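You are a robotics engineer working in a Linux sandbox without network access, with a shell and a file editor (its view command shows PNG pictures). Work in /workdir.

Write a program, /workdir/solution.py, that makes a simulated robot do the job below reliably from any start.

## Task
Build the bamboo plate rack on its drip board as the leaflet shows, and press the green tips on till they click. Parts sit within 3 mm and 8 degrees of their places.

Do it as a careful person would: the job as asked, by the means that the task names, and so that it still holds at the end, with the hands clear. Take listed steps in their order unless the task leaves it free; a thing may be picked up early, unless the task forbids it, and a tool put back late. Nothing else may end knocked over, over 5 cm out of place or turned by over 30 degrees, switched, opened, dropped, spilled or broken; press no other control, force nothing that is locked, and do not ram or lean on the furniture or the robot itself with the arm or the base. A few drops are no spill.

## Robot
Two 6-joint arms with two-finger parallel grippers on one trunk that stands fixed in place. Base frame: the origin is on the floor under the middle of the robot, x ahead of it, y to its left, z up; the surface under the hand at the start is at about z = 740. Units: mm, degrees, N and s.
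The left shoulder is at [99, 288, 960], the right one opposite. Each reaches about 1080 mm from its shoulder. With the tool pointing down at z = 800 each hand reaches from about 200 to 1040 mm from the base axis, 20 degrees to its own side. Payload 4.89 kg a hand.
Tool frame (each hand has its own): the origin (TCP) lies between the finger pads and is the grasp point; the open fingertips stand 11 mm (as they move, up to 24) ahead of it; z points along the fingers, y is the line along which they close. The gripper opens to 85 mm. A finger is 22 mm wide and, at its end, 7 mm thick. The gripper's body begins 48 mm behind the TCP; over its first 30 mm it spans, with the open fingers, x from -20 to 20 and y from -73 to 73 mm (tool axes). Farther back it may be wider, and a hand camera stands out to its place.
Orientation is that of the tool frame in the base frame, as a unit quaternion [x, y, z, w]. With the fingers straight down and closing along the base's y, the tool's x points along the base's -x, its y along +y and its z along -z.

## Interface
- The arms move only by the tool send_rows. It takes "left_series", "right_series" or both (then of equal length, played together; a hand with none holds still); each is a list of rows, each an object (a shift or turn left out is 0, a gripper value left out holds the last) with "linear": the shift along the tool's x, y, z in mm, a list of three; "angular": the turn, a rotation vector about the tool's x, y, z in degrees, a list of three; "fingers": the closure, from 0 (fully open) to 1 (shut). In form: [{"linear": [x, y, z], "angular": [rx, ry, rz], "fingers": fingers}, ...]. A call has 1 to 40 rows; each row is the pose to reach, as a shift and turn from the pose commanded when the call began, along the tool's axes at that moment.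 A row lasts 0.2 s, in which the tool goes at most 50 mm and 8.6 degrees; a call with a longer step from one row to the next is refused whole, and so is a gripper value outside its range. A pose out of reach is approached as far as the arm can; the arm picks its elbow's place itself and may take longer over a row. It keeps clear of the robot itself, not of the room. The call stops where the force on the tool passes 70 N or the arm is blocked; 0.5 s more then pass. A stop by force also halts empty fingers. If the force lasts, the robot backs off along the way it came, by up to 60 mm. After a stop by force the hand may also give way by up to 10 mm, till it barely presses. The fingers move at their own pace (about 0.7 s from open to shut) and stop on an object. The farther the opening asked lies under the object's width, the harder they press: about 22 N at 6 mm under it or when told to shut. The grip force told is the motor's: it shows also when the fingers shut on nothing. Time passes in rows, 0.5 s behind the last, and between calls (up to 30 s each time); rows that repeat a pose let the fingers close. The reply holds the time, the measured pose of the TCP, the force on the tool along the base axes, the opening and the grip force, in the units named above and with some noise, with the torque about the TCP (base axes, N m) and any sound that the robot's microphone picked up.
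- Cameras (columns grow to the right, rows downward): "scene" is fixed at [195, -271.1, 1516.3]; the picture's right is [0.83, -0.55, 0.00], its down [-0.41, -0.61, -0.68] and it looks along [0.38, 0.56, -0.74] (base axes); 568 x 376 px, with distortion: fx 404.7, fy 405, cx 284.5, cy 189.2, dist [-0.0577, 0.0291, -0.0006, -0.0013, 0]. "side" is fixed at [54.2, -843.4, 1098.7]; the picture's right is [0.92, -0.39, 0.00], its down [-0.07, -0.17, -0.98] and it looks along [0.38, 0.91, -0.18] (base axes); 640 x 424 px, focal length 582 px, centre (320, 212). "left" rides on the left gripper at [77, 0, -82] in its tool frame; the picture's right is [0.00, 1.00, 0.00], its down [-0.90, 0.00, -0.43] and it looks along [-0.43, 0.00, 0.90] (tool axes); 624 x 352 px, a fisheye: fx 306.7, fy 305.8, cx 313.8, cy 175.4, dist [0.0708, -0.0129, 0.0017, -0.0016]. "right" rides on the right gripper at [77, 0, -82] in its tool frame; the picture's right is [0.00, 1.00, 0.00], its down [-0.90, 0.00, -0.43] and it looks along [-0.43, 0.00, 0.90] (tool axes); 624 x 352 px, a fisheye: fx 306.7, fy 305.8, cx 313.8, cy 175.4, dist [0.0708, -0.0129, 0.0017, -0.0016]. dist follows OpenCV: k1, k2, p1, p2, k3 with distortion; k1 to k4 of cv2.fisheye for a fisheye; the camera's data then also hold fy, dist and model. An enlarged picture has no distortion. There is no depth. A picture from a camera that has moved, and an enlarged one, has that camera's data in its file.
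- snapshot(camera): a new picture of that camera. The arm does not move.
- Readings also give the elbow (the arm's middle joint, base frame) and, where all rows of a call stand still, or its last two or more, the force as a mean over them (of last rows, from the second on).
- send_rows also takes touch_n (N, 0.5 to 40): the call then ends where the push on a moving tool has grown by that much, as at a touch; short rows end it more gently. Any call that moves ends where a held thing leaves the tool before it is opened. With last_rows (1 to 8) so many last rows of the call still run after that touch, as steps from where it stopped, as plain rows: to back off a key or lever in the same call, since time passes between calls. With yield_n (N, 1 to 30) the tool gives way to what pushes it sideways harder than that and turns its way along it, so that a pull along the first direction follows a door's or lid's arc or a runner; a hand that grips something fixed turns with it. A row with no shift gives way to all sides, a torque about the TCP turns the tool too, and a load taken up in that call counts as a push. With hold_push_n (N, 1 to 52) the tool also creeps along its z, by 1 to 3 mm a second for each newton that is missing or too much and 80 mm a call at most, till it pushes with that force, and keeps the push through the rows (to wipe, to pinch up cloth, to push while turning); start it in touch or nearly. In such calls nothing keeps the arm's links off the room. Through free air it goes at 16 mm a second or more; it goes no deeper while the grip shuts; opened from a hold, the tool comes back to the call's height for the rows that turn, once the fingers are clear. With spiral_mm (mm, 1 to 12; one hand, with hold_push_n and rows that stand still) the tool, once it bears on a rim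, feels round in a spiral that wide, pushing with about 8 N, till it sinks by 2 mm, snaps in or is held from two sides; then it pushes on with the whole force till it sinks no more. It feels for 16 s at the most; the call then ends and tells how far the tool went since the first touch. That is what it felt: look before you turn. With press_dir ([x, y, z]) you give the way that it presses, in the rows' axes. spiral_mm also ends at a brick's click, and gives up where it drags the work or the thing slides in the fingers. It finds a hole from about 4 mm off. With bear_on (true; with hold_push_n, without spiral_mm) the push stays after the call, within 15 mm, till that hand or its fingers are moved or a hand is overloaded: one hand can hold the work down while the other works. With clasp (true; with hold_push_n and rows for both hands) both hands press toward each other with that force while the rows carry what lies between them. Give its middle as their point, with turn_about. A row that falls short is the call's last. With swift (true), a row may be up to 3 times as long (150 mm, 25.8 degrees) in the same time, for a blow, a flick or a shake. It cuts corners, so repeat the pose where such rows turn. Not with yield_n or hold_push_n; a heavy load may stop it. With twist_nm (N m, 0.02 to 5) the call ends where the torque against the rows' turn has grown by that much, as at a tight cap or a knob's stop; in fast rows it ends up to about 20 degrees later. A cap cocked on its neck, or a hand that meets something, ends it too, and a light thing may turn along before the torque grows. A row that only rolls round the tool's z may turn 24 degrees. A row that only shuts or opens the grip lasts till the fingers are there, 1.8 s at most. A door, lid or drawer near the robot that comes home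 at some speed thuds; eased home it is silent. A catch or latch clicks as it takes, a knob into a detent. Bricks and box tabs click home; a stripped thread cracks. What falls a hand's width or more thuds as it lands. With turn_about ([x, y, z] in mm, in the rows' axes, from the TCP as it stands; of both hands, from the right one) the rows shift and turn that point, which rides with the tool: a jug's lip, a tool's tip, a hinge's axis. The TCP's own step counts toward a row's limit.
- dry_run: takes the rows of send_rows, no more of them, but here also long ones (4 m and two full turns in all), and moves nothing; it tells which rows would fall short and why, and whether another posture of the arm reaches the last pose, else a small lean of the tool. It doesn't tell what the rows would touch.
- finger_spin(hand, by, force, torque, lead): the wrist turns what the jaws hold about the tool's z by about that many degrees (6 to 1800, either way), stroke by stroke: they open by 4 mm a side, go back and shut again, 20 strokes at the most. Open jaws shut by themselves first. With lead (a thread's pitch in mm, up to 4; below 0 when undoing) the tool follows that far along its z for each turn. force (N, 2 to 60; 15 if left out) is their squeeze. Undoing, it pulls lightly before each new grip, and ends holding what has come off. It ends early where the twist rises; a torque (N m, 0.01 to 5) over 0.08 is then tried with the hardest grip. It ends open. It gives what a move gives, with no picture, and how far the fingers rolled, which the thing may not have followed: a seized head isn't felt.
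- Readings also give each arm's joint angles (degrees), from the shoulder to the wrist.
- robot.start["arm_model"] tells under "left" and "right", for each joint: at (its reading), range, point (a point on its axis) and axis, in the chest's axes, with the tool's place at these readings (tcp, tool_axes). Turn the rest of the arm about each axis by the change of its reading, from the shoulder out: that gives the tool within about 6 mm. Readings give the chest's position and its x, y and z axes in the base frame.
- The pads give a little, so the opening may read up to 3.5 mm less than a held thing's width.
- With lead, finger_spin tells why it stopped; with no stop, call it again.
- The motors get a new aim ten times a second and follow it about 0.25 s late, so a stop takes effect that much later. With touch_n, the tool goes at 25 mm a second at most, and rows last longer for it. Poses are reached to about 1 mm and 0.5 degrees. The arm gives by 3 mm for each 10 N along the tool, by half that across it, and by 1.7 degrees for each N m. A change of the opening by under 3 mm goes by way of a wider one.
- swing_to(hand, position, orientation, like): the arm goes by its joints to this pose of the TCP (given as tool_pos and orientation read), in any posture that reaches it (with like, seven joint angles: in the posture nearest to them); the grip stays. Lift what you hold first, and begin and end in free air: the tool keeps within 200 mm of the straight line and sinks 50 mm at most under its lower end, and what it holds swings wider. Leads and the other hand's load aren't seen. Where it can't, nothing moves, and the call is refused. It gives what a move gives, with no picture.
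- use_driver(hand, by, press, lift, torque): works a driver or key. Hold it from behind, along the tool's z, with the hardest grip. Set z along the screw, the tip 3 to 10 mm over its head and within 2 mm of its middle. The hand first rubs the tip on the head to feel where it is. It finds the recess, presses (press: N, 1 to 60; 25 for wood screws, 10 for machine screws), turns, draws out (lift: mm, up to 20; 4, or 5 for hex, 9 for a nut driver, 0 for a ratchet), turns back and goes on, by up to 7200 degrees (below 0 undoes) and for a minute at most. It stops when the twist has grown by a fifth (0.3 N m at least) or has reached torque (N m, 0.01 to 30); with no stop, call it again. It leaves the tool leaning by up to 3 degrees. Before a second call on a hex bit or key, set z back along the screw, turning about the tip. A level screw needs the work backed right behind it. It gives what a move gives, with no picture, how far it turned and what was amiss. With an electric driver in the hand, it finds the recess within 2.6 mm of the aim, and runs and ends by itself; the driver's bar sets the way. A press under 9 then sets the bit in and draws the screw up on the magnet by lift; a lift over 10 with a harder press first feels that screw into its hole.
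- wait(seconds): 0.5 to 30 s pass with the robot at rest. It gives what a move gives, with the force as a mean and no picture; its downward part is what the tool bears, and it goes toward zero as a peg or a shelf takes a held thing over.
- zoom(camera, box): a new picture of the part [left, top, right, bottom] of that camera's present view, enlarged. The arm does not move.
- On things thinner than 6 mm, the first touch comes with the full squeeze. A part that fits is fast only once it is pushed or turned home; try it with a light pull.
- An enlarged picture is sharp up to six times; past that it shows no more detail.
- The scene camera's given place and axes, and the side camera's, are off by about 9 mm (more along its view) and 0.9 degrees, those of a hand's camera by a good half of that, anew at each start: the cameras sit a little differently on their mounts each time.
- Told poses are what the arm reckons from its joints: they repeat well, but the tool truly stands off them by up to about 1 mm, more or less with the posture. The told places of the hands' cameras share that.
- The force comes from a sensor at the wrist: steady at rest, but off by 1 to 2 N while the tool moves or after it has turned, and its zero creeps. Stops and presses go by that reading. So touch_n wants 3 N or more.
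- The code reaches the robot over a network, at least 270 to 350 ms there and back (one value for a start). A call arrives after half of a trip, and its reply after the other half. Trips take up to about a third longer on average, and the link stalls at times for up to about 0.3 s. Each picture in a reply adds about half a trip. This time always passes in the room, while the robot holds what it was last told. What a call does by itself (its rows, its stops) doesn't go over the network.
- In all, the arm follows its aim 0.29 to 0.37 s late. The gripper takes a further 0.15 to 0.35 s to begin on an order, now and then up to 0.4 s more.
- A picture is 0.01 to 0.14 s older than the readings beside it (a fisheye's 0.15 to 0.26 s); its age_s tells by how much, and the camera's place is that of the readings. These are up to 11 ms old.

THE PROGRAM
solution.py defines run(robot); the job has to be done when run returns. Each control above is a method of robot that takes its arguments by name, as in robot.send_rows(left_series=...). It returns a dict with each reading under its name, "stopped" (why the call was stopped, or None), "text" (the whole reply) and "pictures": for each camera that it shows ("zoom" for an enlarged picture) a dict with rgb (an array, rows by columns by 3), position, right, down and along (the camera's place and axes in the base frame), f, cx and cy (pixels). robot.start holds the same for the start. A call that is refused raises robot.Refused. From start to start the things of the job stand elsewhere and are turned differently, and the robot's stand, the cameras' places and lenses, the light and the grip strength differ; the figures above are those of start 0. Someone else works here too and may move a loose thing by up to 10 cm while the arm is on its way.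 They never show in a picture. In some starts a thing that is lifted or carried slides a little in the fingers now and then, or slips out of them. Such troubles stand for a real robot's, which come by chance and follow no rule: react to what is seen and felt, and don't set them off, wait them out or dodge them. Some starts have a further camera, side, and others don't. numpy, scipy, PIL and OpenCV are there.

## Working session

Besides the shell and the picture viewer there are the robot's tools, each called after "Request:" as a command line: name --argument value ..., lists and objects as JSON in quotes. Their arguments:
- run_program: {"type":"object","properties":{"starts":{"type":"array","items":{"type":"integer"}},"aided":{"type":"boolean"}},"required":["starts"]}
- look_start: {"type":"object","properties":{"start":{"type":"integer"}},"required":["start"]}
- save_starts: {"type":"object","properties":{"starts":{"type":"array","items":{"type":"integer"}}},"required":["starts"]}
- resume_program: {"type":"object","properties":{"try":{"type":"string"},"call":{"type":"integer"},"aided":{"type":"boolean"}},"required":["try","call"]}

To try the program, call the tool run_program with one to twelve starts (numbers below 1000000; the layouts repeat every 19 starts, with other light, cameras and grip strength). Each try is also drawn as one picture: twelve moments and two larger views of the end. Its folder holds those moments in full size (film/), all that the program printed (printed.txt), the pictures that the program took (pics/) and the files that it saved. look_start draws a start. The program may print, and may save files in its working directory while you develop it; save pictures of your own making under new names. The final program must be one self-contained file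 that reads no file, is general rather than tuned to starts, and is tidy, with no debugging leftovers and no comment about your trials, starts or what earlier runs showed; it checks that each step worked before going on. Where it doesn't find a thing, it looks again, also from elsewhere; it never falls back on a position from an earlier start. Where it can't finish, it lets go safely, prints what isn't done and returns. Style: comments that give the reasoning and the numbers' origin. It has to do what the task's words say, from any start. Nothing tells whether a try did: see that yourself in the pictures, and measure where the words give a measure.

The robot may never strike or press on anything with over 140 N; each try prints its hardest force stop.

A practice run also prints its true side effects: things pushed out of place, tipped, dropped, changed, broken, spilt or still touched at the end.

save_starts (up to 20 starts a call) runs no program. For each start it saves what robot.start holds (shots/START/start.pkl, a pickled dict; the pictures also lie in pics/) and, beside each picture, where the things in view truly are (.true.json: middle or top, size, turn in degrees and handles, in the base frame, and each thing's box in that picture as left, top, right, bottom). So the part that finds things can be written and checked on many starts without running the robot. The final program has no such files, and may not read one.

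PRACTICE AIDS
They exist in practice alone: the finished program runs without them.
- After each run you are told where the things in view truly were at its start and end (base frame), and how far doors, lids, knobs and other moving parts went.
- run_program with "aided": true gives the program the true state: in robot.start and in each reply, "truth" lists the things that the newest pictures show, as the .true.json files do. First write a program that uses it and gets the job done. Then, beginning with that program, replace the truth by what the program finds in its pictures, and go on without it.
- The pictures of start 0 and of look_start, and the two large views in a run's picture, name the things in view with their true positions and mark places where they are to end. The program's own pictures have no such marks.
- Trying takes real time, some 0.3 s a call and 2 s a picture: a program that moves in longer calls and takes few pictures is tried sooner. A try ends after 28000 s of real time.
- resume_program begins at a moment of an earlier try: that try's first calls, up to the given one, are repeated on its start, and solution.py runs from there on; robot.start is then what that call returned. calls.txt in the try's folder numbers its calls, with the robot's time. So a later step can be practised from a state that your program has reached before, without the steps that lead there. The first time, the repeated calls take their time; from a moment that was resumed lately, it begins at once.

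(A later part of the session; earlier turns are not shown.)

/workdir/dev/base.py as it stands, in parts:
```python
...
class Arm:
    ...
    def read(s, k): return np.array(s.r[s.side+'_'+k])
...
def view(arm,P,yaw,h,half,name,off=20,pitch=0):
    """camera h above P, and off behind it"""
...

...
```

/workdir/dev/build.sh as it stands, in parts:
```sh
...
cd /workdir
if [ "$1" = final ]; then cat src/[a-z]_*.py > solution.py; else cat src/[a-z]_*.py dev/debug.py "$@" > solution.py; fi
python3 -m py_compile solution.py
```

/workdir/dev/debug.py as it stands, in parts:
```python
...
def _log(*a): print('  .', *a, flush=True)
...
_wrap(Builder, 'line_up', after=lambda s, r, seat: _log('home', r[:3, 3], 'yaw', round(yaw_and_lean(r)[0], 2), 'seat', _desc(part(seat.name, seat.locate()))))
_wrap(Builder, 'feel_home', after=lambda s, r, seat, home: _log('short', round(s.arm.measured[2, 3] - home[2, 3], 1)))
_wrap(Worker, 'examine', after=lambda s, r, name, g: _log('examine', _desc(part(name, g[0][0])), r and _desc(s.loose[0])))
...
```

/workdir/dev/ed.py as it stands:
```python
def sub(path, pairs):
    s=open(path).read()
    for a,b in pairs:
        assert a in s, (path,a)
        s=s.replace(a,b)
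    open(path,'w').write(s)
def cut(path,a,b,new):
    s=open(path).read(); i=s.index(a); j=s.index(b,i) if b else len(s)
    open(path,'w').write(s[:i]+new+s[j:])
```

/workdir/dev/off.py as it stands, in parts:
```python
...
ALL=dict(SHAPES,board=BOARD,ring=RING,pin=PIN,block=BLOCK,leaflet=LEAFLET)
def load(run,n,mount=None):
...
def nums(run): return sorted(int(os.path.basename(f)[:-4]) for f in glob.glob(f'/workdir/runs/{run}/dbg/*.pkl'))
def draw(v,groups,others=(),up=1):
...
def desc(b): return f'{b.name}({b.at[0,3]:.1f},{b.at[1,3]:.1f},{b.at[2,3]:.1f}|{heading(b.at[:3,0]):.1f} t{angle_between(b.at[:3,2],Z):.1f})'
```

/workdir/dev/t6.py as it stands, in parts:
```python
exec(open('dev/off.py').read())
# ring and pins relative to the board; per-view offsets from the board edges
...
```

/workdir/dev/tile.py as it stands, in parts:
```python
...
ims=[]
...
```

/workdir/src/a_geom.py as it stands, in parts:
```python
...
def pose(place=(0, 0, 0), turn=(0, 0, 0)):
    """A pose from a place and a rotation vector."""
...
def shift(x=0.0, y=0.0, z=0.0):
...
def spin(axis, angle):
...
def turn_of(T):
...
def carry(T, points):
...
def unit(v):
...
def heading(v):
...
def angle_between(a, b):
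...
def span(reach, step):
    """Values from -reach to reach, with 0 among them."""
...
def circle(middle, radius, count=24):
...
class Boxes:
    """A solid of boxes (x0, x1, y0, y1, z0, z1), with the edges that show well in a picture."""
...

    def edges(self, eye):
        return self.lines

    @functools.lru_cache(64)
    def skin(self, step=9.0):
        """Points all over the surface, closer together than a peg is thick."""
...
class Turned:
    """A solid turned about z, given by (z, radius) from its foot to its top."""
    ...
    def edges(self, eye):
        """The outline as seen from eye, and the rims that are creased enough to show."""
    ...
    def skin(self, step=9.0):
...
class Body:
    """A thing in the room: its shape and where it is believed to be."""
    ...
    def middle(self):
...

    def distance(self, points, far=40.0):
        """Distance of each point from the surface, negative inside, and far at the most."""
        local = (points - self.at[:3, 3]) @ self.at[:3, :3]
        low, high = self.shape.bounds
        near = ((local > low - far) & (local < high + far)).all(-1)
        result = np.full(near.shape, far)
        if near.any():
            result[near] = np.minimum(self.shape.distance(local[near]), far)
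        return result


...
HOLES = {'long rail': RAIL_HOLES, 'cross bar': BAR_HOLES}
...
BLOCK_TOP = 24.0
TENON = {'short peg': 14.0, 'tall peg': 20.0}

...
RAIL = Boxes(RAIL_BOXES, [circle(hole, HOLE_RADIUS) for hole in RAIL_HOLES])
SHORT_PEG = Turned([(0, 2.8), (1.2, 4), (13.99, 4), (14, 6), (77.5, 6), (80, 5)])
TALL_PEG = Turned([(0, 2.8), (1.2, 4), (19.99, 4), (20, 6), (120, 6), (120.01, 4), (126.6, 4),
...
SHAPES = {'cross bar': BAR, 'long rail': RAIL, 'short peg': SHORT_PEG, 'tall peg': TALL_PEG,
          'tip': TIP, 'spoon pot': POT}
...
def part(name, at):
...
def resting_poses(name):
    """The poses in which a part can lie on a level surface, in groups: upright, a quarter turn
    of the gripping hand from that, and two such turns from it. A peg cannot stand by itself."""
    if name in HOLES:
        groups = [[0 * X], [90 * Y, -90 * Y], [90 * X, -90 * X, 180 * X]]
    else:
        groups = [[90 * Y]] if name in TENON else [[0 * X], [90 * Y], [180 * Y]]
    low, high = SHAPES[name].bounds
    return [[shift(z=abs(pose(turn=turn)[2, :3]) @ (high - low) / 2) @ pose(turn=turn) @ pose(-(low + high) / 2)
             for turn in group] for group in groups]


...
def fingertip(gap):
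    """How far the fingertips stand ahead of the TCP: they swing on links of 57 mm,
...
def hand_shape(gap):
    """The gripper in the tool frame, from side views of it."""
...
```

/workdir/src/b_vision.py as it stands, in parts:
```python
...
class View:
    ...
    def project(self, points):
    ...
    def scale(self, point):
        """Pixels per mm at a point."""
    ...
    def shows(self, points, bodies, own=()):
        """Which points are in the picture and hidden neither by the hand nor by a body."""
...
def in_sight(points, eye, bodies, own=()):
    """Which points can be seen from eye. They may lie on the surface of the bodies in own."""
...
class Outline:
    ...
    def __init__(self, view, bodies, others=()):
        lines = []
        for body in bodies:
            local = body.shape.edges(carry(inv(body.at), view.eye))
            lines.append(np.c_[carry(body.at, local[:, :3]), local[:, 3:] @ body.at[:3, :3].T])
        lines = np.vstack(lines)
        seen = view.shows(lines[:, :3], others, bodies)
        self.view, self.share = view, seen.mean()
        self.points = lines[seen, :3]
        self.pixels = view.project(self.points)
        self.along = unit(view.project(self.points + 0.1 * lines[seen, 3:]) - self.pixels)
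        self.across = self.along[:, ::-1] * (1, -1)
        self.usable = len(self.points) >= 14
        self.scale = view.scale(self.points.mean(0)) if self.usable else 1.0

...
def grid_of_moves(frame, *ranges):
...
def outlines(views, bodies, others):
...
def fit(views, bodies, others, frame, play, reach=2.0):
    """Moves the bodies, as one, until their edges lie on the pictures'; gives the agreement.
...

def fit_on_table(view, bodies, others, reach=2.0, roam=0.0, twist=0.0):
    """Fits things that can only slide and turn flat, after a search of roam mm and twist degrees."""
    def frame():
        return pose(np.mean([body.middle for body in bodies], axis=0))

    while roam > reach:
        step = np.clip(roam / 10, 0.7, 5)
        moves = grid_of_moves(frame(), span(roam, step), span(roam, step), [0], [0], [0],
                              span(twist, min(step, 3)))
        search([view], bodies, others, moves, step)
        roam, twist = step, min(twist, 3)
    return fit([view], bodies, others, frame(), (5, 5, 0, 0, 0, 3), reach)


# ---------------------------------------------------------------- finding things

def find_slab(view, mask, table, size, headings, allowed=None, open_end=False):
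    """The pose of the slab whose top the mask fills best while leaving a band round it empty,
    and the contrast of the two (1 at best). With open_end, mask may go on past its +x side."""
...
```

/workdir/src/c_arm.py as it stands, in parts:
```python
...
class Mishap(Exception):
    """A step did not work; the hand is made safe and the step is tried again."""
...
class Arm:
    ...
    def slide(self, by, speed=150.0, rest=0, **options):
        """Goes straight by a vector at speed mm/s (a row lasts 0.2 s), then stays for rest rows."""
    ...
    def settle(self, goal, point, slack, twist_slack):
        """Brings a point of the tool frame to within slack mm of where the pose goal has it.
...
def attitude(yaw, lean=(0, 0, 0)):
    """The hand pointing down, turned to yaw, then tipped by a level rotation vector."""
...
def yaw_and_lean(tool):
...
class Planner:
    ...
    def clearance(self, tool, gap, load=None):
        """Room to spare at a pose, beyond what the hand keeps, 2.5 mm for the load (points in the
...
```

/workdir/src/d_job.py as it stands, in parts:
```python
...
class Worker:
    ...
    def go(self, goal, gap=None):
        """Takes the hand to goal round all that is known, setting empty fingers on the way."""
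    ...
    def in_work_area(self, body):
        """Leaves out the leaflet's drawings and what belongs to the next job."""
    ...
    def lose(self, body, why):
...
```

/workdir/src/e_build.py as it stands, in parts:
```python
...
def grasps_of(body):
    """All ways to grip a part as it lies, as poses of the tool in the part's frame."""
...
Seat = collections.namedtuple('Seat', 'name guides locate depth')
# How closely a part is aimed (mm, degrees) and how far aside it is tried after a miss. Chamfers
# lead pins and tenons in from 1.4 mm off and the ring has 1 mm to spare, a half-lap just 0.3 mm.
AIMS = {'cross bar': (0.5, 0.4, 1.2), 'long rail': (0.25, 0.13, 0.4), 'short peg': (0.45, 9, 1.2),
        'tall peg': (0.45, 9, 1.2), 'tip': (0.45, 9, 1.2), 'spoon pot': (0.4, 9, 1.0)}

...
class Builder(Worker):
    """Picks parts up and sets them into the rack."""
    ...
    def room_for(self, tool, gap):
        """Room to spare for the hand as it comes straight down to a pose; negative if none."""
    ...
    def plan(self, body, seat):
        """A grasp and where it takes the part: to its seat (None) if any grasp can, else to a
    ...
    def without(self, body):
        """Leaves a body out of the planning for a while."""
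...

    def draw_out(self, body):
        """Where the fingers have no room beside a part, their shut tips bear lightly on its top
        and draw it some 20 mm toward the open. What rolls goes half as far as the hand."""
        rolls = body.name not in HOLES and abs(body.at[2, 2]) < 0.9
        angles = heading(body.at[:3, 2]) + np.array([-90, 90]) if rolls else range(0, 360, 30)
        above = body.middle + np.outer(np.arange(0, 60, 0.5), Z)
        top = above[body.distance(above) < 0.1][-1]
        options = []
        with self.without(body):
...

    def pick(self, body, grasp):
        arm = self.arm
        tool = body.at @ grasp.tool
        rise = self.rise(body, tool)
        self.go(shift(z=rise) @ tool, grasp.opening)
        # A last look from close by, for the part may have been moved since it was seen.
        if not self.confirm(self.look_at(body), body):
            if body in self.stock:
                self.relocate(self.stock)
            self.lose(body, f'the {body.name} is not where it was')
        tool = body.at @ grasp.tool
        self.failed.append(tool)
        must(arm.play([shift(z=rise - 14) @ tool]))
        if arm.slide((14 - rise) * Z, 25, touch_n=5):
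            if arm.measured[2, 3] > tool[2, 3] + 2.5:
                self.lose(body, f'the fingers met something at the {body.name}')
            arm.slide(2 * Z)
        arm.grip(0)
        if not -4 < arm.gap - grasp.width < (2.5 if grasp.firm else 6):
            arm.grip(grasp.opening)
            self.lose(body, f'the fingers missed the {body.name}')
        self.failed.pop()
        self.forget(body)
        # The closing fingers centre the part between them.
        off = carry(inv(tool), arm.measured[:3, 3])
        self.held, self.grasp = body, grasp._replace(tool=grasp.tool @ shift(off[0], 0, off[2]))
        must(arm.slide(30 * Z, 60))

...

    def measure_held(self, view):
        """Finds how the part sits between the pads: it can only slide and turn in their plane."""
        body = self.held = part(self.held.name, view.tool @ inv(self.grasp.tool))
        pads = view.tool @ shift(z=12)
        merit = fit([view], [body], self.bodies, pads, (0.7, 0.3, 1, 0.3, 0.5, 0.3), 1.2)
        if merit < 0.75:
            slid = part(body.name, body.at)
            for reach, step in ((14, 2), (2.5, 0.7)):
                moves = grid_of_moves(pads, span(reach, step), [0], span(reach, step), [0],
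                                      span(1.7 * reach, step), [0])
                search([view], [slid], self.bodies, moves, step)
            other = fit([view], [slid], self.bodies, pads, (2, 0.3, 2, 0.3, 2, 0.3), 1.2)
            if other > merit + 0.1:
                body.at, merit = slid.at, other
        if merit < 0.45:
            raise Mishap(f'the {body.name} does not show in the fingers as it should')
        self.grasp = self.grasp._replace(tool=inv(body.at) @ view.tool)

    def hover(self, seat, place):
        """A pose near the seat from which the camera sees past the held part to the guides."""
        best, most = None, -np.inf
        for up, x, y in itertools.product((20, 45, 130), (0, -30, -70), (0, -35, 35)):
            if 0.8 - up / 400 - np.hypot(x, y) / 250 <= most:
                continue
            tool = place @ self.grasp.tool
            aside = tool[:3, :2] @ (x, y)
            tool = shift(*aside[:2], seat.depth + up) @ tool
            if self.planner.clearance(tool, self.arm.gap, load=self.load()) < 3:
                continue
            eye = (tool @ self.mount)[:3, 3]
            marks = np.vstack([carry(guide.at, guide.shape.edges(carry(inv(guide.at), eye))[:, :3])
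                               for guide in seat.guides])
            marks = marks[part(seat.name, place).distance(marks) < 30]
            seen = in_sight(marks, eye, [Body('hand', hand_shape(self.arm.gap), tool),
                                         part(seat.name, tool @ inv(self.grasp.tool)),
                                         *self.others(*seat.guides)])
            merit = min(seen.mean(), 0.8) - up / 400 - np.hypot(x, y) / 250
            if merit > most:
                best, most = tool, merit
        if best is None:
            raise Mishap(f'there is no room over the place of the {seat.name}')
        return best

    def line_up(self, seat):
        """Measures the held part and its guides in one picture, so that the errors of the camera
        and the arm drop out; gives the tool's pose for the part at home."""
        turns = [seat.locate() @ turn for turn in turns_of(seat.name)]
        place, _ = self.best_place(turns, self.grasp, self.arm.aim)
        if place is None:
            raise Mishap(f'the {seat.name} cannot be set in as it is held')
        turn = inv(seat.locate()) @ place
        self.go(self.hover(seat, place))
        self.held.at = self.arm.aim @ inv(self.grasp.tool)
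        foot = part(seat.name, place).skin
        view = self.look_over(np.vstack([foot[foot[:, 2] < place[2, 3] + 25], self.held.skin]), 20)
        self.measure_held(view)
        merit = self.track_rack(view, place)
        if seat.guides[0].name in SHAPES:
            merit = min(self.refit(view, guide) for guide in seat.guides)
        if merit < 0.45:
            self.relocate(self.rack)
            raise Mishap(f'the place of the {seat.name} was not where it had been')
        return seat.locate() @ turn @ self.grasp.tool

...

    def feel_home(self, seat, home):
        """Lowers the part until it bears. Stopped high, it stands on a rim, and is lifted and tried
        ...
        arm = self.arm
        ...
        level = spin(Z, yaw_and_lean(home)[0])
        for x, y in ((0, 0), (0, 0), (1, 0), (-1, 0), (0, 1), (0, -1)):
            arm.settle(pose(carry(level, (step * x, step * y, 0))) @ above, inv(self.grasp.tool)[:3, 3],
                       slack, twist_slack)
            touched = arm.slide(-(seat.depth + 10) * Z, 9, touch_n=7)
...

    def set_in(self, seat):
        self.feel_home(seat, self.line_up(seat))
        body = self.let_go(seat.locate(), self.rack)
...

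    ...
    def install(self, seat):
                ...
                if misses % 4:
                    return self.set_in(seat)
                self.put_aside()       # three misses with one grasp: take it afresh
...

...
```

```bash
cd /workdir && cat > dev/t7.py <<'EOF'
exec(open('dev/off.py').read())
pairs=[]
for r,ns in [('016_start145',(127,144,162,179,197,218)),('016_start133',(162,180,201,218,235,253)),('016_start140',(138,159))]:
    N=nums(r)
    for n in ns: pairs.append((load(r,N[N.index(n)-1]),load(r,n)))
ims=[]
for prof in ([(77.5,6),(80,5)],[(74,6),(78,5),(80,.5)],[(70,6),(78,5),(80,.5)],[(76,6),(78.3,4.9),(80,.5)],[(74,6),(77.6,4.9),(80,.5)],[(75,6),(78.5,4.8),(80,.5)],[(75,6),(78.5,4.8)],[(75,6),(78,5)],[(72,6),(78,5)]):
    SH=Turned([(0,2.8),(1.2,4),(13.99,4),(14,6)]+prof); out=[]
    for a,h in pairs:
        tip=carry(a.tool,24*Z); b=min((b for b in a.bodies if b.name=='short peg'),key=lambda b:norm((b.middle-tip)[:2]))
        oth=[o for o in a.bodies if o is not b]
        old=Body(b.name,SHORT_PEG,b.at); fit_on_table(a,[old],oth,1.5,4,0)
        new=Body(b.name,SH,b.at); m=fit_on_table(a,[new],oth,1.5,4,0)
        d=a.tool[:3,:3].T@(new.at-old.at)[:3,3]
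        at=h.tool@shift(d[0])@h.d['in_hand']; hb=Body(b.name,SH,at)
        m2=fit([h],[hb],h.bodies,h.tool@shift(z=12),(0.7,0.3,1,0.3,0.5,0.3),1.2)
        e=inv(h.tool)@hb.at@inv(at)@h.tool
        out.append([m,d[0],m2,*(h.tool[:3,:3].T@(hb.at-at)[:3,3])[::2],turn_of(e)[1]])
    print(prof,np.mean(out,0),np.std(out,0)[3])
for a,h in pairs[::3]:
    tip=carry(a.tool,24*Z); b=min((b for b in a.bodies if b.name=='short peg'),key=lambda b:norm((b.middle-tip)[:2]))
    x,y=a.project(carry(b.at,70*Z)).astype(int); ims.append(cv2.resize(draw(a,[])[y-90:y+90,x-60:x+60],None,fx=2,fy=2))
cv2.imwrite('/tmp/a.png',np.hstack(ims))
EOF
python3 dev/t7.py
```

```text
[(77.5, 6), (80, 5)] [ 0.89  0.    0.84 -1.72  1.21 -0.93] 0.8659236889683888
[(74, 6), (78, 5), (80, 0.5)] [ 0.95 -1.17  0.85 -0.16  0.05 -0.09] 0.2736444904107233
[(70, 6), (78, 5), (80, 0.5)] [ 0.85 -1.16  0.84 -0.16  0.04 -0.1 ] 0.2741496538922135
[(76, 6), (78.3, 4.9), (80, 0.5)] [ 0.96 -1.02  0.84 -0.32  0.06 -0.28] 0.27064980540019595
[(74, 6), (77.6, 4.9), (80, 0.5)] [ 0.87 -1.24  0.82  0.18 -0.46  0.08] 0.28800991840673557
[(75, 6), (78.5, 4.8), (80, 0.5)] [ 0.87 -1.13  0.74 -0.32  0.28 -0.24] 0.2785898227654846
[(75, 6), (78.5, 4.8)] [ 0.87 -1.13  0.74 -0.32  0.28 -0.24] 0.2785898227654846
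[(75, 6), (78, 5)] [ 0.97 -1.17  0.84 -0.15  0.04 -0.09] 0.27417226365568736
[(72, 6), (78, 5)] [ 0.87 -1.16  0.84 -0.16  0.04 -0.1 ] 0.2755379748601234
```

View /tmp/a.png

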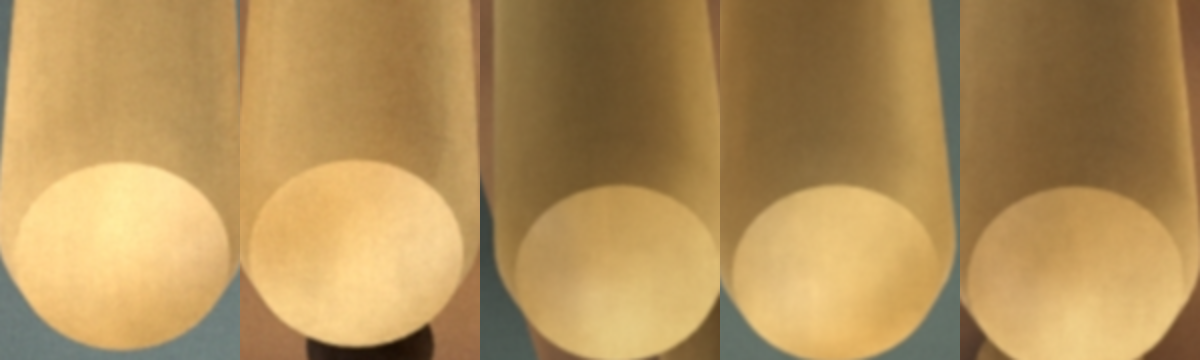

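```bash
cd /workdir && sed -i 's/(14, 6), (77.5, 6), (80, 5)\])/(14, 6), (75, 6), (78, 5), (80, 0.5)])/' src/a_geom.py && grep -n "^SHORT_PEG" src/a_geom.py; python3 dev/tile.py /tmp/a.png 3 500 runs/016_start133/dbg/306.jpg runs/016_start133/dbg/324.jpg runs/016_start133/dbg/417.jpg
```

```text
218:SHORT_PEG = Turned([(0, 2.8), (1.2, 4), (13.99, 4), (14, 6), (75, 6), (78, 5), (80, 0.5)])
```

View /tmp/a.png

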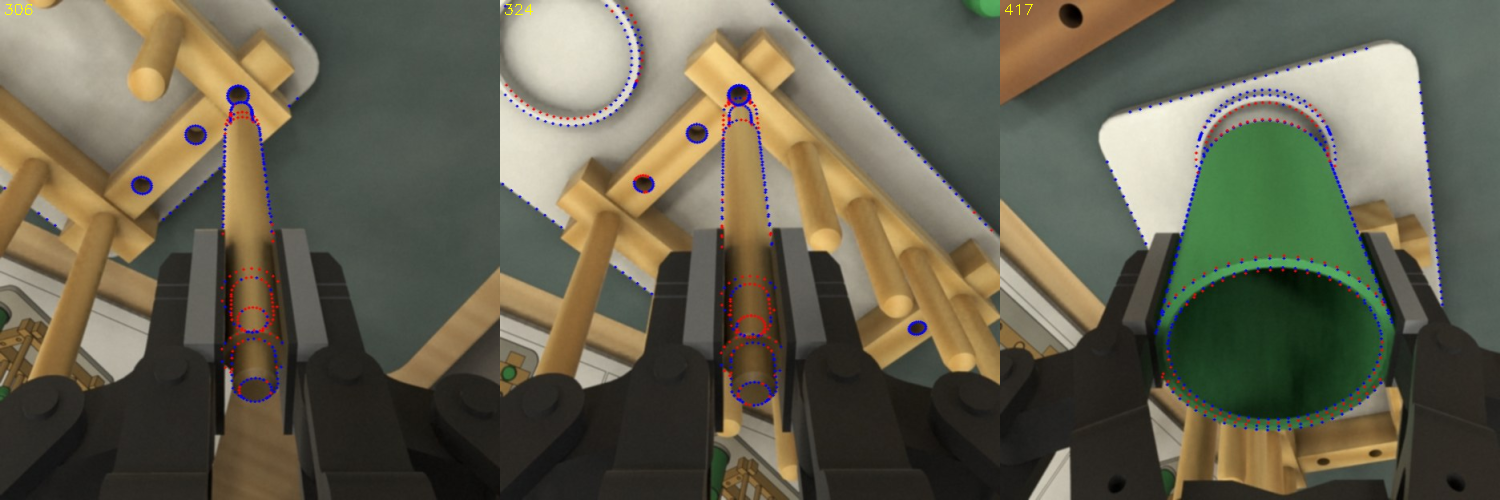

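```bash
cd /workdir && python3 - <<'EOF'
import glob,re
for f in sorted(glob.glob('runs/01[0-6]*/log.txt')):
    cur=''
    for l in open(f):
        if l.startswith('=='): cur=l.strip()
        if 'in hand moved' in l:
            v=[float(x) for x in re.findall(r'-?\d+\.\d*',l)]
            if max(map(abs,v[:6]))>1.6: print(f[5:-8],cur,l.strip()[:120])
        if 'Trying again' in l and '016_start1[34]' not in f and ('left the tool' in l or 'not where it was' in l): print(f[5:-8],cur,l.strip()[:100])
EOF
awk '/^== long rail/{c++} c==2' runs/016_start133/log.txt | grep -v "fit v" | cut -c1-200 | head -20
```

```text
013_start16 == tip call 366 t=782.2 . in hand moved [-2.67 -0.07  3.24] [-0.04 -2.51 -0.  ] foot [-3.37 -0.06  3.29]
013_start28 == tall peg call 232 t=480.4 . in hand moved [-1.34 -0.    1.71] [-0.06  0.09 -0.01] foot [-1.18  0.11  1.74]
014_start118 == cross bar call 49 t=95.1 Trying again: the cross bar is not where it was
014_start126 == cross bar call 69 t=128.0 Trying again: stopped in row 9 (left hand): the held thing left the tool; the commanded pose is now 
016_start133 == long rail call 99 t=209.8 Trying again: stopped in row 7 (left hand): the held thing left the tool; the commanded pose is now 
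== long rail call 99 t=209.8
  . plan long rail(439.0,287.5,739.9|-170.2 t0.0) w18 cost 0 yaw 10 lean [ 0. -0.] at [ 0.   0.  26.4] to seat
  . c104 t222.4 n7 {'touch_n': 5} p [438.7, 287.9, 765.9] y9.64 F [0.0, -0.2, -0.1] gap 38.4 
  . c105 t224.2 n1  p [438.7, 287.9, 765.8] y9.64 F [0.0, 0.0, 0.0] gap 18.1 
  . c107 t228.3 n11  p [529.7, 348.2, 807.0] y40.35 F [-1.5, 2.0, 0.2] gap 0.0 stopped in row 7 (left hand): the held thing left the tool; the commanded pose is now the measured one
Trying again: stopped in row 7 (left hand): the held thing left the tool; the commanded pose is now the measured one
  . examine long rail(442.6,293.9,737.9|12.0 t0.0) long rail(439.2,297.0,740.6|13.1 t13.0)
  . plan long rail(439.2,297.0,740.6|13.1 t13.0) w21 cost 70 yaw -167 lean [22.  5.] at [-0.  -4.  32.5] to long rail(459.0,294.8,739.9|20.0 t0.0)
  . c126 t276.8 n6 {'touch_n': 5} p [442.2, 285.9, 771.7] y-166.75 F [-0.5, 0.4, 0.5] gap 30.8 
  . c127 t278.4 n1  p [442.6, 285.2, 773.7] y-166.88 F [-1.2, -1.4, 7.1] gap 20.9 
  . c130 t285.5 n14 {'touch_n': 4} p [461.7, 290.9, 777.1] y-160.00 F [0.3, 0.1, 0.5] gap 18.3 stopped in row 12 (left hand): TOUCH
  . c131 t287.2 n1  p [461.8, 290.9, 777.1] y-160.00 F [0.2, 0.8, 0.7] gap 31.6 
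  . plan long rail(459.0,294.8,739.9|20.0 t0.0) w18 cost 0 yaw -160 lean [ 0. -0.] at [ 0.  -0.  26.4] to seat
  . c137 t297.1 n7 {'touch_n': 5} p [458.6, 295.6, 765.9] y-159.96 F [0.2, -0.5, 1.2] gap 38.4 
  . c138 t298.9 n1  p [458.7, 295.6, 765.9] y-159.96 F [0.0, -0.7, 1.4] gap 18.1 
  . in hand moved [-0.08  0.15  0.13] [0.02 0.13 0.07] foot [-0.04  0.14  0.12]
  . home [657.51 378.9  776.83] yaw -104.91 seat long rail(657.8,379.5,750.7|-105.0 t0.0)
  . c148 t321.1 n17 {'touch_n': 7} p [657.3, 378.3, 776.9] y-104.95 F [0.4, -0.4, 0.4] gap 18.1 stopped in row 16 (left hand): TOUCH
  . short 0.1
  . c149 t322.8 n1  p [657.3, 378.3, 776.9] y-104.95 F [0.1, -0.3, 0.1] gap 38.4 
```

```bash
cd /workdir && python3 - <<'EOF'
import sys; sys.path.insert(0,'dev')
from ed import *
cut('src/b_vision.py','def fit_on_table','def fit_on_table','')
sub('src/b_vision.py',[('''

# ---------------------------------------------------------------- finding things
''','''

def fit_in_fingers(view, body, others):
    """Fits a held part, which can only slide and turn in the plane of the pads."""
    pads, given = view.tool @ shift(z=12), body.at
    ends = carry(given, body.shape.bounds)
    lever = np.degrees(1 / norm(carry(inv(pads), ends)[:, ::2], axis=1).max())     # degrees for 1 mm
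    moves = grid_of_moves(pads, span(13, 1), [0], span(13, 1), [0], span(20, 1.3 * lever), [0])
    merits = sum(outline.merits(moves, 0.8) for outline in outlines([view], [body], others))
    best = fit([view], [body], others, pads, (0.7, 0.3, 1, 0.3, 0.5, 0.3), 1.2)
    # Mostly it has not slid, so another pose has to fit clearly better to be believed.
    doubt, places = 0.08, ends @ moves[:, :3, :3].transpose(0, 2, 1) + moves[:, None, :3, 3]
    for _ in range(8 if 0 < best < 1 - doubt else 0):
        k = merits.argmax()
        merits[norm(view.project(places) - view.project(places[k]), axis=-1).max(1)
               < 2 * view.scale(body.middle)] = 0
        slid = part(body.name, moves[k] @ given)
        merit = fit([view], [slid], others, pads, (2, 0.3, 2, 0.3, 2, 0.3), 1.2)
        if merit > best + doubt:
            body.at, best, doubt = slid.at, merit, 0
    return best


# ---------------------------------------------------------------- finding things
''')])
cut('src/e_build.py','    def measure_held','    def hover','''    def measure_held(self, view):
        body = self.held = part(self.held.name, view.tool @ inv(self.grasp.tool))
        if fit_in_fingers(view, body, self.bodies) < 0.45:
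            raise Mishap(f'the {body.name} does not show in the fingers as it should')
        self.grasp = self.grasp._replace(tool=inv(body.at) @ view.tool)

''')
EOF
cat > dev/t8.py <<'EOF'
exec(open('dev/off.py').read())
rng=np.random.default_rng(1); R=collections.defaultdict(list)
for run in sys.argv[1:]:
  for n in nums(run):
    d=pickle.load(open(f'runs/{run}/dbg/{n:03d}.pkl','rb'))
    if not d['held']: continue
    v=load(run,n); name=d['held']
    at=v.tool@shift(-1.2*(name=='short peg' and run<'017'))@d['in_hand']
    ref=part(name,at); t=time.time(); m0=fit_in_fingers(v,ref,v.bodies); t=time.time()-t
    pads=v.tool@shift(z=12); out=[]
    foot=lambda b: carry(b.at,HOLES[name][[0,-1]] if name in HOLES else [0*Z])
    for k in range(4):
        p=rng.uniform(-1,1,3)*((8,8,10) if k%2 else (3,3,3))
        b=part(name,pads@pose((p[0],0,p[1]),p[2]*Y)@inv(pads)@at); m=fit_in_fingers(v,b,v.bodies)
        e=norm((foot(b)-foot(ref))[:,:2],axis=1).max(); ez=abs((foot(b)-foot(ref))[:,2]).max(); R[name].append(e); out.append('%.2f/%.1f/%.1f/%.0f'%(m,e,ez,norm(turn_of(b.at@inv(ref.at)))))
    print(run[-3:],n,name,'%.2f %.1f %.1fs |'%(m0,norm(foot(ref)-foot(part(name,at)),axis=1).max(),t),*out)
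for k,e in R.items(): print(k,np.mean(np.array(e)<1),np.median(e))
EOF
python3 dev/t8.py 016_start133 016_start145
```

```text
133 51 cross bar 0.92 0.3 1.3s | 0.92/0.4/1.7/1 0.92/0.0/0.1/0 0.89/0.3/0.9/0 0.92/0.0/0.1/0
133 69 cross bar 1.00 0.3 0.2s | 0.99/0.4/0.1/1 1.00/0.1/0.0/0 1.00/0.0/0.0/0 1.00/0.0/0.0/0
133 90 long rail 0.98 0.4 0.6s | 0.98/0.0/0.1/0 0.98/0.0/0.0/0 0.96/0.1/0.5/0 0.98/0.0/0.0/0
133 142 long rail 0.98 0.3 0.5s | 0.98/0.0/0.1/0 0.98/0.0/0.1/0 0.98/0.0/0.1/0 0.98/0.0/0.1/0
133 162 short peg 0.79 0.5 1.4s | 0.79/0.0/0.1/0 0.79/0.1/0.1/0 0.78/0.2/0.3/0 0.78/0.2/0.4/0
133 180 short peg 0.81 0.2 1.5s | 0.67/4.0/1.2/2 0.81/0.0/0.0/0 0.65/0.8/1.8/1 0.82/0.1/0.1/0
133 201 short peg 0.84 0.4 1.4s | 0.72/0.2/8.5/8 0.66/4.7/2.1/2 0.68/0.8/9.9/9 0.85/0.3/0.7/0
133 218 short peg 0.78 0.2 1.5s | 0.77/0.2/0.5/0 0.80/0.3/0.7/0 0.83/0.6/1.2/1 0.79/0.1/0.2/0
133 235 short peg 0.79 0.2 1.5s | 0.76/0.5/0.8/0 0.79/0.2/0.4/0 0.79/0.2/0.3/0 0.79/0.1/0.2/0
133 253 short peg 0.83 0.5 1.4s | 0.78/1.1/2.4/1 0.80/0.3/0.7/0 0.81/0.6/1.3/1 0.79/0.7/1.4/1
133 270 tall peg 0.79 0.5 2.8s | 0.81/0.4/1.2/0 0.82/0.4/1.2/0 0.79/0.1/0.4/0 0.80/0.4/1.3/1
133 287 tall peg 0.72 0.5 2.5s | 0.75/0.5/1.1/0 0.74/0.4/1.6/1 0.74/0.4/1.4/1 0.73/0.3/1.1/0
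133 306 tall peg 0.74 0.3 3.2s | 0.76/0.4/1.3/0 0.76/0.3/1.0/0 0.76/0.4/1.1/0 0.76/0.6/1.9/1
133 324 tall peg 0.74 0.3 2.2s | 0.75/0.5/1.6/1 0.75/0.4/1.5/1 0.75/0.4/1.5/1 0.75/0.4/1.4/1
133 341 tip 0.85 0.7 1.0s | 0.77/0.9/1.4/2 0.93/0.3/0.4/1 0.81/0.2/0.2/3 0.73/2.3/2.0/2
133 358 tip 0.91 0.7 1.0s | 0.89/0.3/1.1/2 0.91/0.2/0.7/1 0.93/0.1/0.0/0 0.93/0.2/0.8/1
133 379 tip 0.84 0.4 1.1s | 0.87/0.1/0.2/0 0.82/0.1/0.1/0 0.84/0.2/0.3/0 0.80/1.0/2.5/2
133 399 tip 0.88 0.4 1.0s | 0.88/0.0/0.1/0 0.88/0.2/0.4/1 0.74/0.6/1.3/4 0.76/0.3/0.7/2
133 417 spoon pot 0.71 0.3 2.3s | 0.68/0.2/0.9/0 0.68/0.2/0.9/0 0.69/0.2/0.9/0 0.69/0.2/0.9/0
145 51 cross bar 1.00 0.5 0.2s | 1.00/0.5/0.1/3 0.94/1.5/0.4/9 1.00/0.5/0.1/3 1.00/0.4/0.1/2
145 69 cross bar 0.98 0.2 0.2s | 1.00/0.9/0.2/4 1.00/0.9/0.3/4 0.98/0.3/0.1/2 0.98/0.4/0.1/3
145 87 long rail 0.93 0.5 0.4s | 0.93/0.0/0.1/0 0.93/0.0/0.0/0 0.92/0.1/0.2/0 0.93/0.0/0.1/0
145 106 long rail 0.98 0.8 0.5s | 0.98/0.0/0.0/0 0.98/0.0/0.0/0 0.98/0.0/0.1/0 0.98/0.0/0.0/0
145 127 short peg 0.93 0.3 0.3s | 0.94/0.1/0.2/0 0.93/0.0/0.0/0 0.93/0.1/0.1/0 0.95/0.2/0.5/0
145 144 short peg 0.78 0.3 1.9s | 0.79/0.2/0.3/0 0.66/3.9/0.4/3 0.79/0.2/0.4/0 0.77/0.0/0.0/0
145 162 short peg 0.84 0.4 1.3s | 0.87/0.3/0.7/0 0.66/4.5/1.3/2 0.65/4.6/1.7/2 0.84/0.0/0.1/0
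145 179 short peg 0.87 0.5 1.5s | 0.88/0.3/0.7/0 0.88/0.1/0.2/0 0.89/0.1/0.1/0 0.87/0.4/0.9/0
145 197 short peg 0.91 0.1 1.4s | 0.94/0.2/0.3/0 0.92/0.6/1.5/1 0.90/0.0/0.1/0 0.95/0.3/0.6/0
145 218 short peg 0.95 0.7 0.3s | 0.94/0.2/0.5/0 0.95/0.0/0.1/0 0.94/0.3/0.7/0 0.94/0.0/0.1/0
145 237 tall peg 0.84 0.2 2.4s | 0.79/0.5/0.8/0 0.83/0.0/0.2/0 0.83/0.3/1.3/1 0.85/0.2/1.0/0
145 255 tall peg 0.76 0.2 2.0s | 0.73/0.3/1.0/0 0.73/0.7/2.6/1 0.76/0.1/0.2/0 0.74/0.2/0.6/0
145 274 tall peg 0.84 0.4 2.0s | 0.85/0.1/0.4/0 0.82/0.2/0.6/0 0.85/0.0/0.1/0 0.85/0.1/0.4/0
145 293 tall peg 0.86 0.6 2.0s | 0.80/0.4/0.7/0 0.85/0.2/0.7/0 0.86/0.1/0.0/0 0.86/0.2/0.8/0
145 310 tip 0.88 0.4 0.9s | 0.81/0.6/1.0/1 0.86/0.1/0.5/1 0.88/0.1/0.1/0 0.88/0.0/0.1/0
145 328 tip 0.85 0.5 1.4s | 0.85/0.0/0.2/1 0.85/0.1/0.2/0 0.85/0.1/0.0/0 0.85/0.1/0.1/0
145 346 tip 0.83 1.1 0.9s | 0.85/0.4/0.5/1 0.85/0.1/0.0/0 0.90/0.3/0.4/0 0.85/0.1/0.3/1
145 364 tip 0.90 0.5 0.9s | 0.88/0.3/0.4/1 0.88/0.1/0.0/0 0.88/0.2/0.0/1 0.88/0.1/0.0/0
145 393 spoon pot 0.71 0.5 1.9s | 0.70/0.2/0.9/0 0.73/0.1/1.0/0 0.73/0.1/1.0/0 0.74/0.0/1.0/0
cross bar 0.9375 0.3606196322682277
long rail 1.0 0.00928136606987915
short peg 0.875 0.19971830797981927
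tall peg 1.0 0.34927124877161464
tip 0.9375 0.1580626758714875
spoon pot 1.0 0.19575730763212676
```

```bash
cd /workdir && python3 - <<'EOF'
import sys; sys.path.insert(0,'dev')
from ed import *
sub('src/a_geom.py',[("groups = [[90 * Y]] if name in TENON","groups = [[90 * Y], [60 * Y]] if name in TENON"),
("A peg cannot stand by itself.\"\"\"","A peg cannot stand by itself;\n    held from its end, it is let go as flat as the hand can lean.\"\"\"")])
cut('src/e_build.py','    def draw_out','    def pick(','''    def ways_out(self, body, angles):
        """Yields the shifts, shortest first, that take a part past all else to where it can be
        gripped from straight above."""
        grasps = [grasp for grasp in grasps_of(body)
                  if angle_between((body.at @ grasp.tool)[:3, 2], -Z) < 8]
        # Only what stands beside the part is in its way, not what it lies on.
        waist = body.skin[body.skin[:, 2] > body.middle[2] - 1]
        room = [min(3, other.distance(waist).min() - 0.5) for other in self.bodies]
        ways = [carry(spin(Z, angle), X) for angle in angles]
        for far in range(6, 170, 6):
            ways = [way for way in ways if all(other.distance(waist + far * way).min() > least
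                                               for other, least in zip(self.bodies, room))]
            for way in ways if far % 18 == 0 else ():
                moved = part(body.name, pose(far * way) @ body.at)
                if self.in_work_area(moved) and any(
                        self.room_for(moved.at @ grasp.tool, grasp.opening) > 2 for grasp in grasps):
                    yield far * way

    def plan_stroke(self, body):
        """The hand's pose with its shut fingertips on the part, its stroke and the part's shift."""
        rolls = body.name not in HOLES and abs(body.at[2, 2]) < 0.9
        angles = (heading(body.at[:3, 2]) + np.array([-90, 90]) if rolls
                  else heading(body.at[:3, 0]) + np.arange(0, 360, 30))
        above = body.middle + np.outer(np.arange(0, 60, 0.5), Z)
        top = above[body.distance(above) < 0.1][-1]
        for way in self.ways_out(body, angles):
            # What rolls goes half as far as the hand, and is out from under the tips after 18 mm.
            way = 18 * unit(way) if rolls else way
            stroke = 2 * way if rolls else way
            for pitch, turn in itertools.product(sorted(span(45, 15), key=abs), (0, 180, 90, -90)):
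                tool = (pose(top + 11 * abs(np.sin(np.radians(pitch))) * Z - rolls * way / 2)
                        @ attitude(heading(way) + turn) @ spin(Y, pitch) @ shift(z=-fingertip(0)))
                if all(self.room_for(pose(k * stroke + 2 * Z) @ tool, 0) >= 0
                       for k in np.linspace(0, 1, 7)):
                    return tool, stroke, way
        raise Mishap(f'the {body.name} is out of the reach of the fingers')

    def draw_out(self, body):
        """Where the hand has no room to grip a part, its fingertips bear lightly on the part's
        top and draw it into the open."""
        with self.without(body):
            tool, stroke, way = self.plan_stroke(body)
        self.go(shift(z=15) @ tool, 0)
        if self.arm.slide(-19 * Z, 8, touch_n=4) and self.arm.aim[2, 3] < tool[2, 3] + 4:
            self.arm.slide(-0.8 * Z)       # the arm gives 0.3 mm a newton
            self.arm.slide(stroke, 20, rest=3, touch_n=15)
            body.at = pose(way) @ body.at
        self.arm.slide(15 * Z, 30)
        self.lose(body, f'the {body.name} had to be drawn into the open first')

''')
cut('src/e_build.py','    def hover','    def line_up','''    def hover(self, seat, place):
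        """A pose near the seat from which the camera sees past the held part to the guides."""
        wood = [body for body in self.bodies if body.name in (*HOLES, *TENON)]
        best, most = None, -np.inf
        for up, x, y in itertools.product((20, 45, 130), (0, -30, -70), (0, -24, 24, -40, 40)):
            merit = 0.8 - up / 400 - np.hypot(x, y) / 250
            tool = place @ self.grasp.tool
            tool = shift(*(tool[:2, :2] @ (x, y)), seat.depth + up) @ tool
            if merit <= most or self.planner.clearance(tool, self.arm.gap, self.load()) < 3:
                continue
            eye, held = (tool @ self.mount)[:3, 3], part(seat.name, tool @ inv(self.grasp.tool))
            marks = np.vstack([guide.edges(eye)[:, :3] for guide in seat.guides])
            marks = marks[part(seat.name, place).distance(marks) < 30]
            hand = Body('hand', hand_shape(self.arm.gap), tool)
            seen = in_sight(marks, eye, [hand, held, *set(self.bodies) - set(seat.guides)])
            merit -= max(0.8 - seen.mean(), 0)
            if seat.name in TENON:         # a peg's foot shows poorly with wood behind it
                foot = carry(held.at, np.vstack([circle(z * Z, 9, 12)[:, :3] for z in (0, 20)]))
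                merit -= 0.5 * (1 - in_sight(foot + 140 * unit(foot - eye), eye, wood).mean())
            if merit > most:
                best, most = tool, merit
        if best is None:
            raise Mishap(f'there is no room over the place of the {seat.name}')
        return best

''')
sub('src/a_geom.py',[('''    def distance(self, points, far=40.0):''','''    def edges(self, eye):
        local = self.shape.edges(carry(inv(self.at), eye))
        return np.c_[carry(self.at, local[:, :3]), local[:, 3:] @ self.at[:3, :3].T]

    def distance(self, points, far=40.0):''')])
cut('src/b_vision.py','''        lines = []
        for body in bodies:
            local''','        seen = view.shows(lines','''        lines = np.vstack([body.edges(view.eye) for body in bodies])
''')
sub('src/e_build.py',[
("def feel_home(self, seat, home):","def feel_home(self, seat, home, widening):"),
("for x, y in ((0, 0), (0, 0), (1, 0), (-1, 0), (0, 1), (0, -1)):\n            arm.settle(pose(carry(level, (step * x, step * y, 0))) @ above, inv(self.grasp.tool)[:3, 3],\n                       slack, twist_slack)",
 "for x, y in ((0, 0), (0, 0), (1, 0), (-1, 0), (0, 1), (0, -1), (2, 0), (-2, 0)):\n            aside = widening * step * carry(level, (x, y, 0))\n            arm.settle(pose(aside) @ above, inv(self.grasp.tool)[:3, 3], slack, twist_slack)"),
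("    def set_in(self, seat):\n        self.feel_home(seat, self.line_up(seat))","    def set_in(self, seat, widening):\n        self.feel_home(seat, self.line_up(seat), widening)"),
("return self.set_in(seat)","return self.set_in(seat, 0.6 + 0.4 * (misses % 4))"),
("'short peg': (0.45, 9, 1.2),\n        'tall peg': (0.45, 9, 1.2), 'tip': (0.45, 9, 1.2), 'spoon pot': (0.4, 9, 1.0)}","'short peg': (0.45, 9, 1),\n        'tall peg': (0.45, 9, 1), 'tip': (0.45, 9, 1), 'spoon pot': (0.3, 9, 0.7)}"),
("the ring has 1 mm to spare","the ring has 0.6 mm to spare"),
])
sub('dev/debug.py',[("after=lambda s, r, seat, home: _log('short'","after=lambda s, r, seat, home, w: _log('short'")])
EOF
ls runs/016_start134/dbg/*.st; cat dev/t5.py | head -30
```

```text
runs/016_start134/dbg/state_00_40.st
runs/016_start134/dbg/state_01_59.st
runs/016_start134/dbg/state_02_76.st
runs/016_start134/dbg/state_03_97.st
exec(open('dev/off.py').read())
from scipy.optimize import minimize
def soft(v,b,oth=()):
    o=Outline(v,[b],oth)
    if not o.usable: return 0
    off,st=o.offsets(max(2.5,o.scale)); return np.mean(np.exp(-(off/o.scale/.25)**2)*(st>2))
def near(v,name):
    c=np.array([312,312]); return min((b for b in v.bodies if b.name==name),key=lambda b:norm(v.project(carry(b.at,b.shape.bounds[1][2]*Z))-c))
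def opt(name,make,x0,views,play,step=.4):
    VB=[(v,near(v,name)) for v in views]
    def f(x):
        s=0
        for v,b0 in VB:
            b=Body(name,make(x),b0.at.copy()); fit([v],[b],[],b.at,play,1.0); s+=soft(v,b)
        return -s/len(VB)
    x=np.array(x0,float); best=f(x); print(name,'start',best)
    for st in (2*step,step,step/2):
        for i in range(len(x)):
            for sg in (1,-1):
                while True:
                    y=x.copy(); y[i]+=sg*st; r=f(y)
                    if r<best-1e-3: x,best=y,r
                    else: break
    print(name,x,best,flush=True)
A='013_start16';B='013_start28'

opt('ring',lambda x:Turned([(0,x[0]),(x[1],x[0])],[circle(x[1]*Z,x[2],60)]),(32.5,9.5,29.3),[load(A,n) for n in (356,420,366)]+[load(B,n) for n in (410,)],(2,2,0,0,0,0))
opt('spoon pot',lambda x:Turned([(0,x[3]),(x[1],x[0])],[circle(x[1]*Z,x[2],60)]),(28,85,25.5,28),[load(A,n) for n in (413,)]+[load(B,n) for n in (403,)],(2,2,0,0,0,0))
ims=[]
for run,n,name in ((A,337,'tall peg'),(A,253,'tall peg'),(B,235,'tall peg'),(A,127,'short peg'),(A,366,'ring'),(A,420,'ring')):
```

```bash
cd /workdir && cat >> dev/off.py <<'EOF'
def state(path):
    d=pickle.load(open(path,'rb')); st=pickle.load(open('/workdir/shots/0/start.pkl','rb')); st.update(d['start'])
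    class R: start=st
    B=Builder(R); B.mount[:]=d['mount']; B.table=d['table']; B.mat=d['mat']; B.arm.aim=d['aim']; wall=d['wall']
    room=Boxes([(-450,400,-1500,wall,-60,-1.5),(-1500,600,wall,wall+300,-60,1200),(390,700,-1500,1000,-60,1200),(-175,175,-1000,-346,0,102),(175,390,-1000,-400,0,270)])
    for n,at,r,s,l in d['bodies']:
        b=Body(n,room,at) if n=='room' else part(n,at) if n in SHAPES else Body(n,ALL[n],at)
        B.bodies.append(b)
        for g,k in ((B.rack,r),(B.stock,s),(B.loose,l)):
            if k: g.append(b)
    return B
EOF
cat > dev/t9.py <<'EOF'
exec(open('dev/off.py').read())
B=state('runs/016_start134/dbg/state_03_97.st')
b=[b for b in B.loose if b.name=='long rail'][0]; print(desc(b),[desc(x) for x in B.loose if x.name=='tip'])
t=time.time()
with B.without(b): tool,stroke,way=B.plan_stroke(b)
print(time.time()-t,tool[:3,3],yaw_and_lean(tool),stroke)
b.at=pose(way)@b.at
bars=[x for x in B.rack if x.name=='cross bar']
def loc():
    a,c=(carry(x.at,(42*s,0,0)) for x in bars); return pose((a+c)/2,heading(c-a)*Z)
s=1
if loc()[0,3]>750: s=-1
t=time.time(); g,p=B.plan(b,Seat('long rail',bars,loc,20)); print(time.time()-t,g.tool[:3,3],g[1:],yaw_and_lean(b.at@g.tool),p)
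print([B.in_work_area(part('tip',pose(p))) for p in [(850,230,740),(880,230,740),(900,500,740),(900,0,740),(700,-130,740)]], desc(B.bodies[1]))
EOF
python3 dev/t9.py
```

```text
long rail(710.9,-67.4,740.4|171.8 t0.0) ['tip(509.1,54.5,740.4|-0.0 t0.0)', 'tip(420.9,239.3,740.4|0.0 t0.0)', 'tip(550.6,266.4,740.4|0.0 t0.0)', 'tip(465.8,149.7,740.4|-0.0 t0.0)']Traceback (most recent call last):
  File "/workdir/dev/t9.py", line 5, in <module>
    with B.without(b): tool,stroke,way=B.plan_stroke(b)
                                       ~~~~~~~~~~~~~^^^
  File "/workdir/src/e_build.py", line 207, in plan_stroke
    raise Mishap(f'the {body.name} is out of the reach of the fingers')
Mishap: the long rail is out of the reach of the fingers
```

```bash
cd /workdir && cat > dev/t10.py <<'EOF'
exec(open('dev/off.py').read())
B=state('runs/016_start134/dbg/state_03_97.st')
b=[b for b in B.loose if b.name=='long rail'][0]; print(desc(B.stock[0]), B.mat[:3,3])
B.bodies.remove(b)
print([w for w in B.ways_out(b,171.8+np.arange(0,360,30))])
G=grasps_of(b)
for ang in (171.8,177):
  way=carry(spin(Z,ang),X)
  for far in range(36,200,18):
    m=part(b.name,pose(far*way)@b.at)
    r=[(B.planner.clearance(m.at@g.tool,g.opening),angle_between((m.at@g.tool)[:3,2],-Z)) for g in G if g.tool[0,3]>70]
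    print(ang,far,min((round(o.distance(m.skin[m.skin[:,2]>750]).min(),1),o.name) for o in B.bodies),np.round(max(r),1),np.round(max(x for x in r if x[1]<8),1))
EOF
python3 dev/t10.py; python3 dev/tile.py /tmp/a.png 2 600 runs/016_start134/dbg/108.jpg runs/016_start134/dbg/031.jpg
```

```text
block(674.7,13.1,740.4|-2.2 t0.0) [674.46 230.85 740.38]
[array([-124.71,   17.97,    0.  ]), array([-142.53,   20.54,    0.  ]), array([-160.34,   23.11,    0.  ])]
171.8 36 (np.float64(11.5), 'room') [-0.3 45. ] [-10.1   0. ]
171.8 54 (np.float64(11.5), 'room') [-0.3 45. ] [-9.4  0. ]
171.8 72 (np.float64(11.5), 'room') [ 5.  45.9] [-4.5  0. ]
171.8 90 (np.float64(11.5), 'room') [ 5.2 10. ] [-1.4  0. ]
171.8 108 (np.float64(11.5), 'room') [ 5.2 10. ] [1.2 0. ]
171.8 126 (np.float64(11.5), 'room') [ 5.2 10. ] [2.4 0. ]
171.8 144 (np.float64(11.5), 'room') [ 5.2 10. ] [3.4 0. ]
171.8 162 (np.float64(11.5), 'room') [ 5.2 10. ] [3.4 0. ]
171.8 180 (np.float64(11.5), 'room') [ 5.2 10. ] [3.4 0. ]
171.8 198 (np.float64(11.5), 'room') [ 5.2 10. ] [3.4 0. ]
177 36 (np.float64(11.5), 'room') [-1.1 45.9] [-12.4   0. ]
177 54 (np.float64(11.5), 'room') [ 0.1 45.9] [-11.4   0. ]
177 72 (np.float64(11.5), 'room') [ 5.  45.9] [-10.5   0. ]
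177 90 (np.float64(11.5), 'room') [ 5.2 14.1] [-9.5  0. ]
177 108 (np.float64(11.5), 'room') [ 5.2 14.1] [-8.6  0. ]
177 126 (np.float64(11.5), 'room') [ 5.2 10. ] [-7.7  0. ]
177 144 (np.float64(11.5), 'room') [ 5.2 10. ] [3.3 0. ]
177 162 (np.float64(11.5), 'room') [ 5.2 10. ] [3.4 0. ]
177 180 (np.float64(11.5), 'room') [ 5.2 10. ] [3.4 0. ]
177 198 (np.float64(11.5), 'room') [ 5.2 10. ] [3.4 0. ]
```

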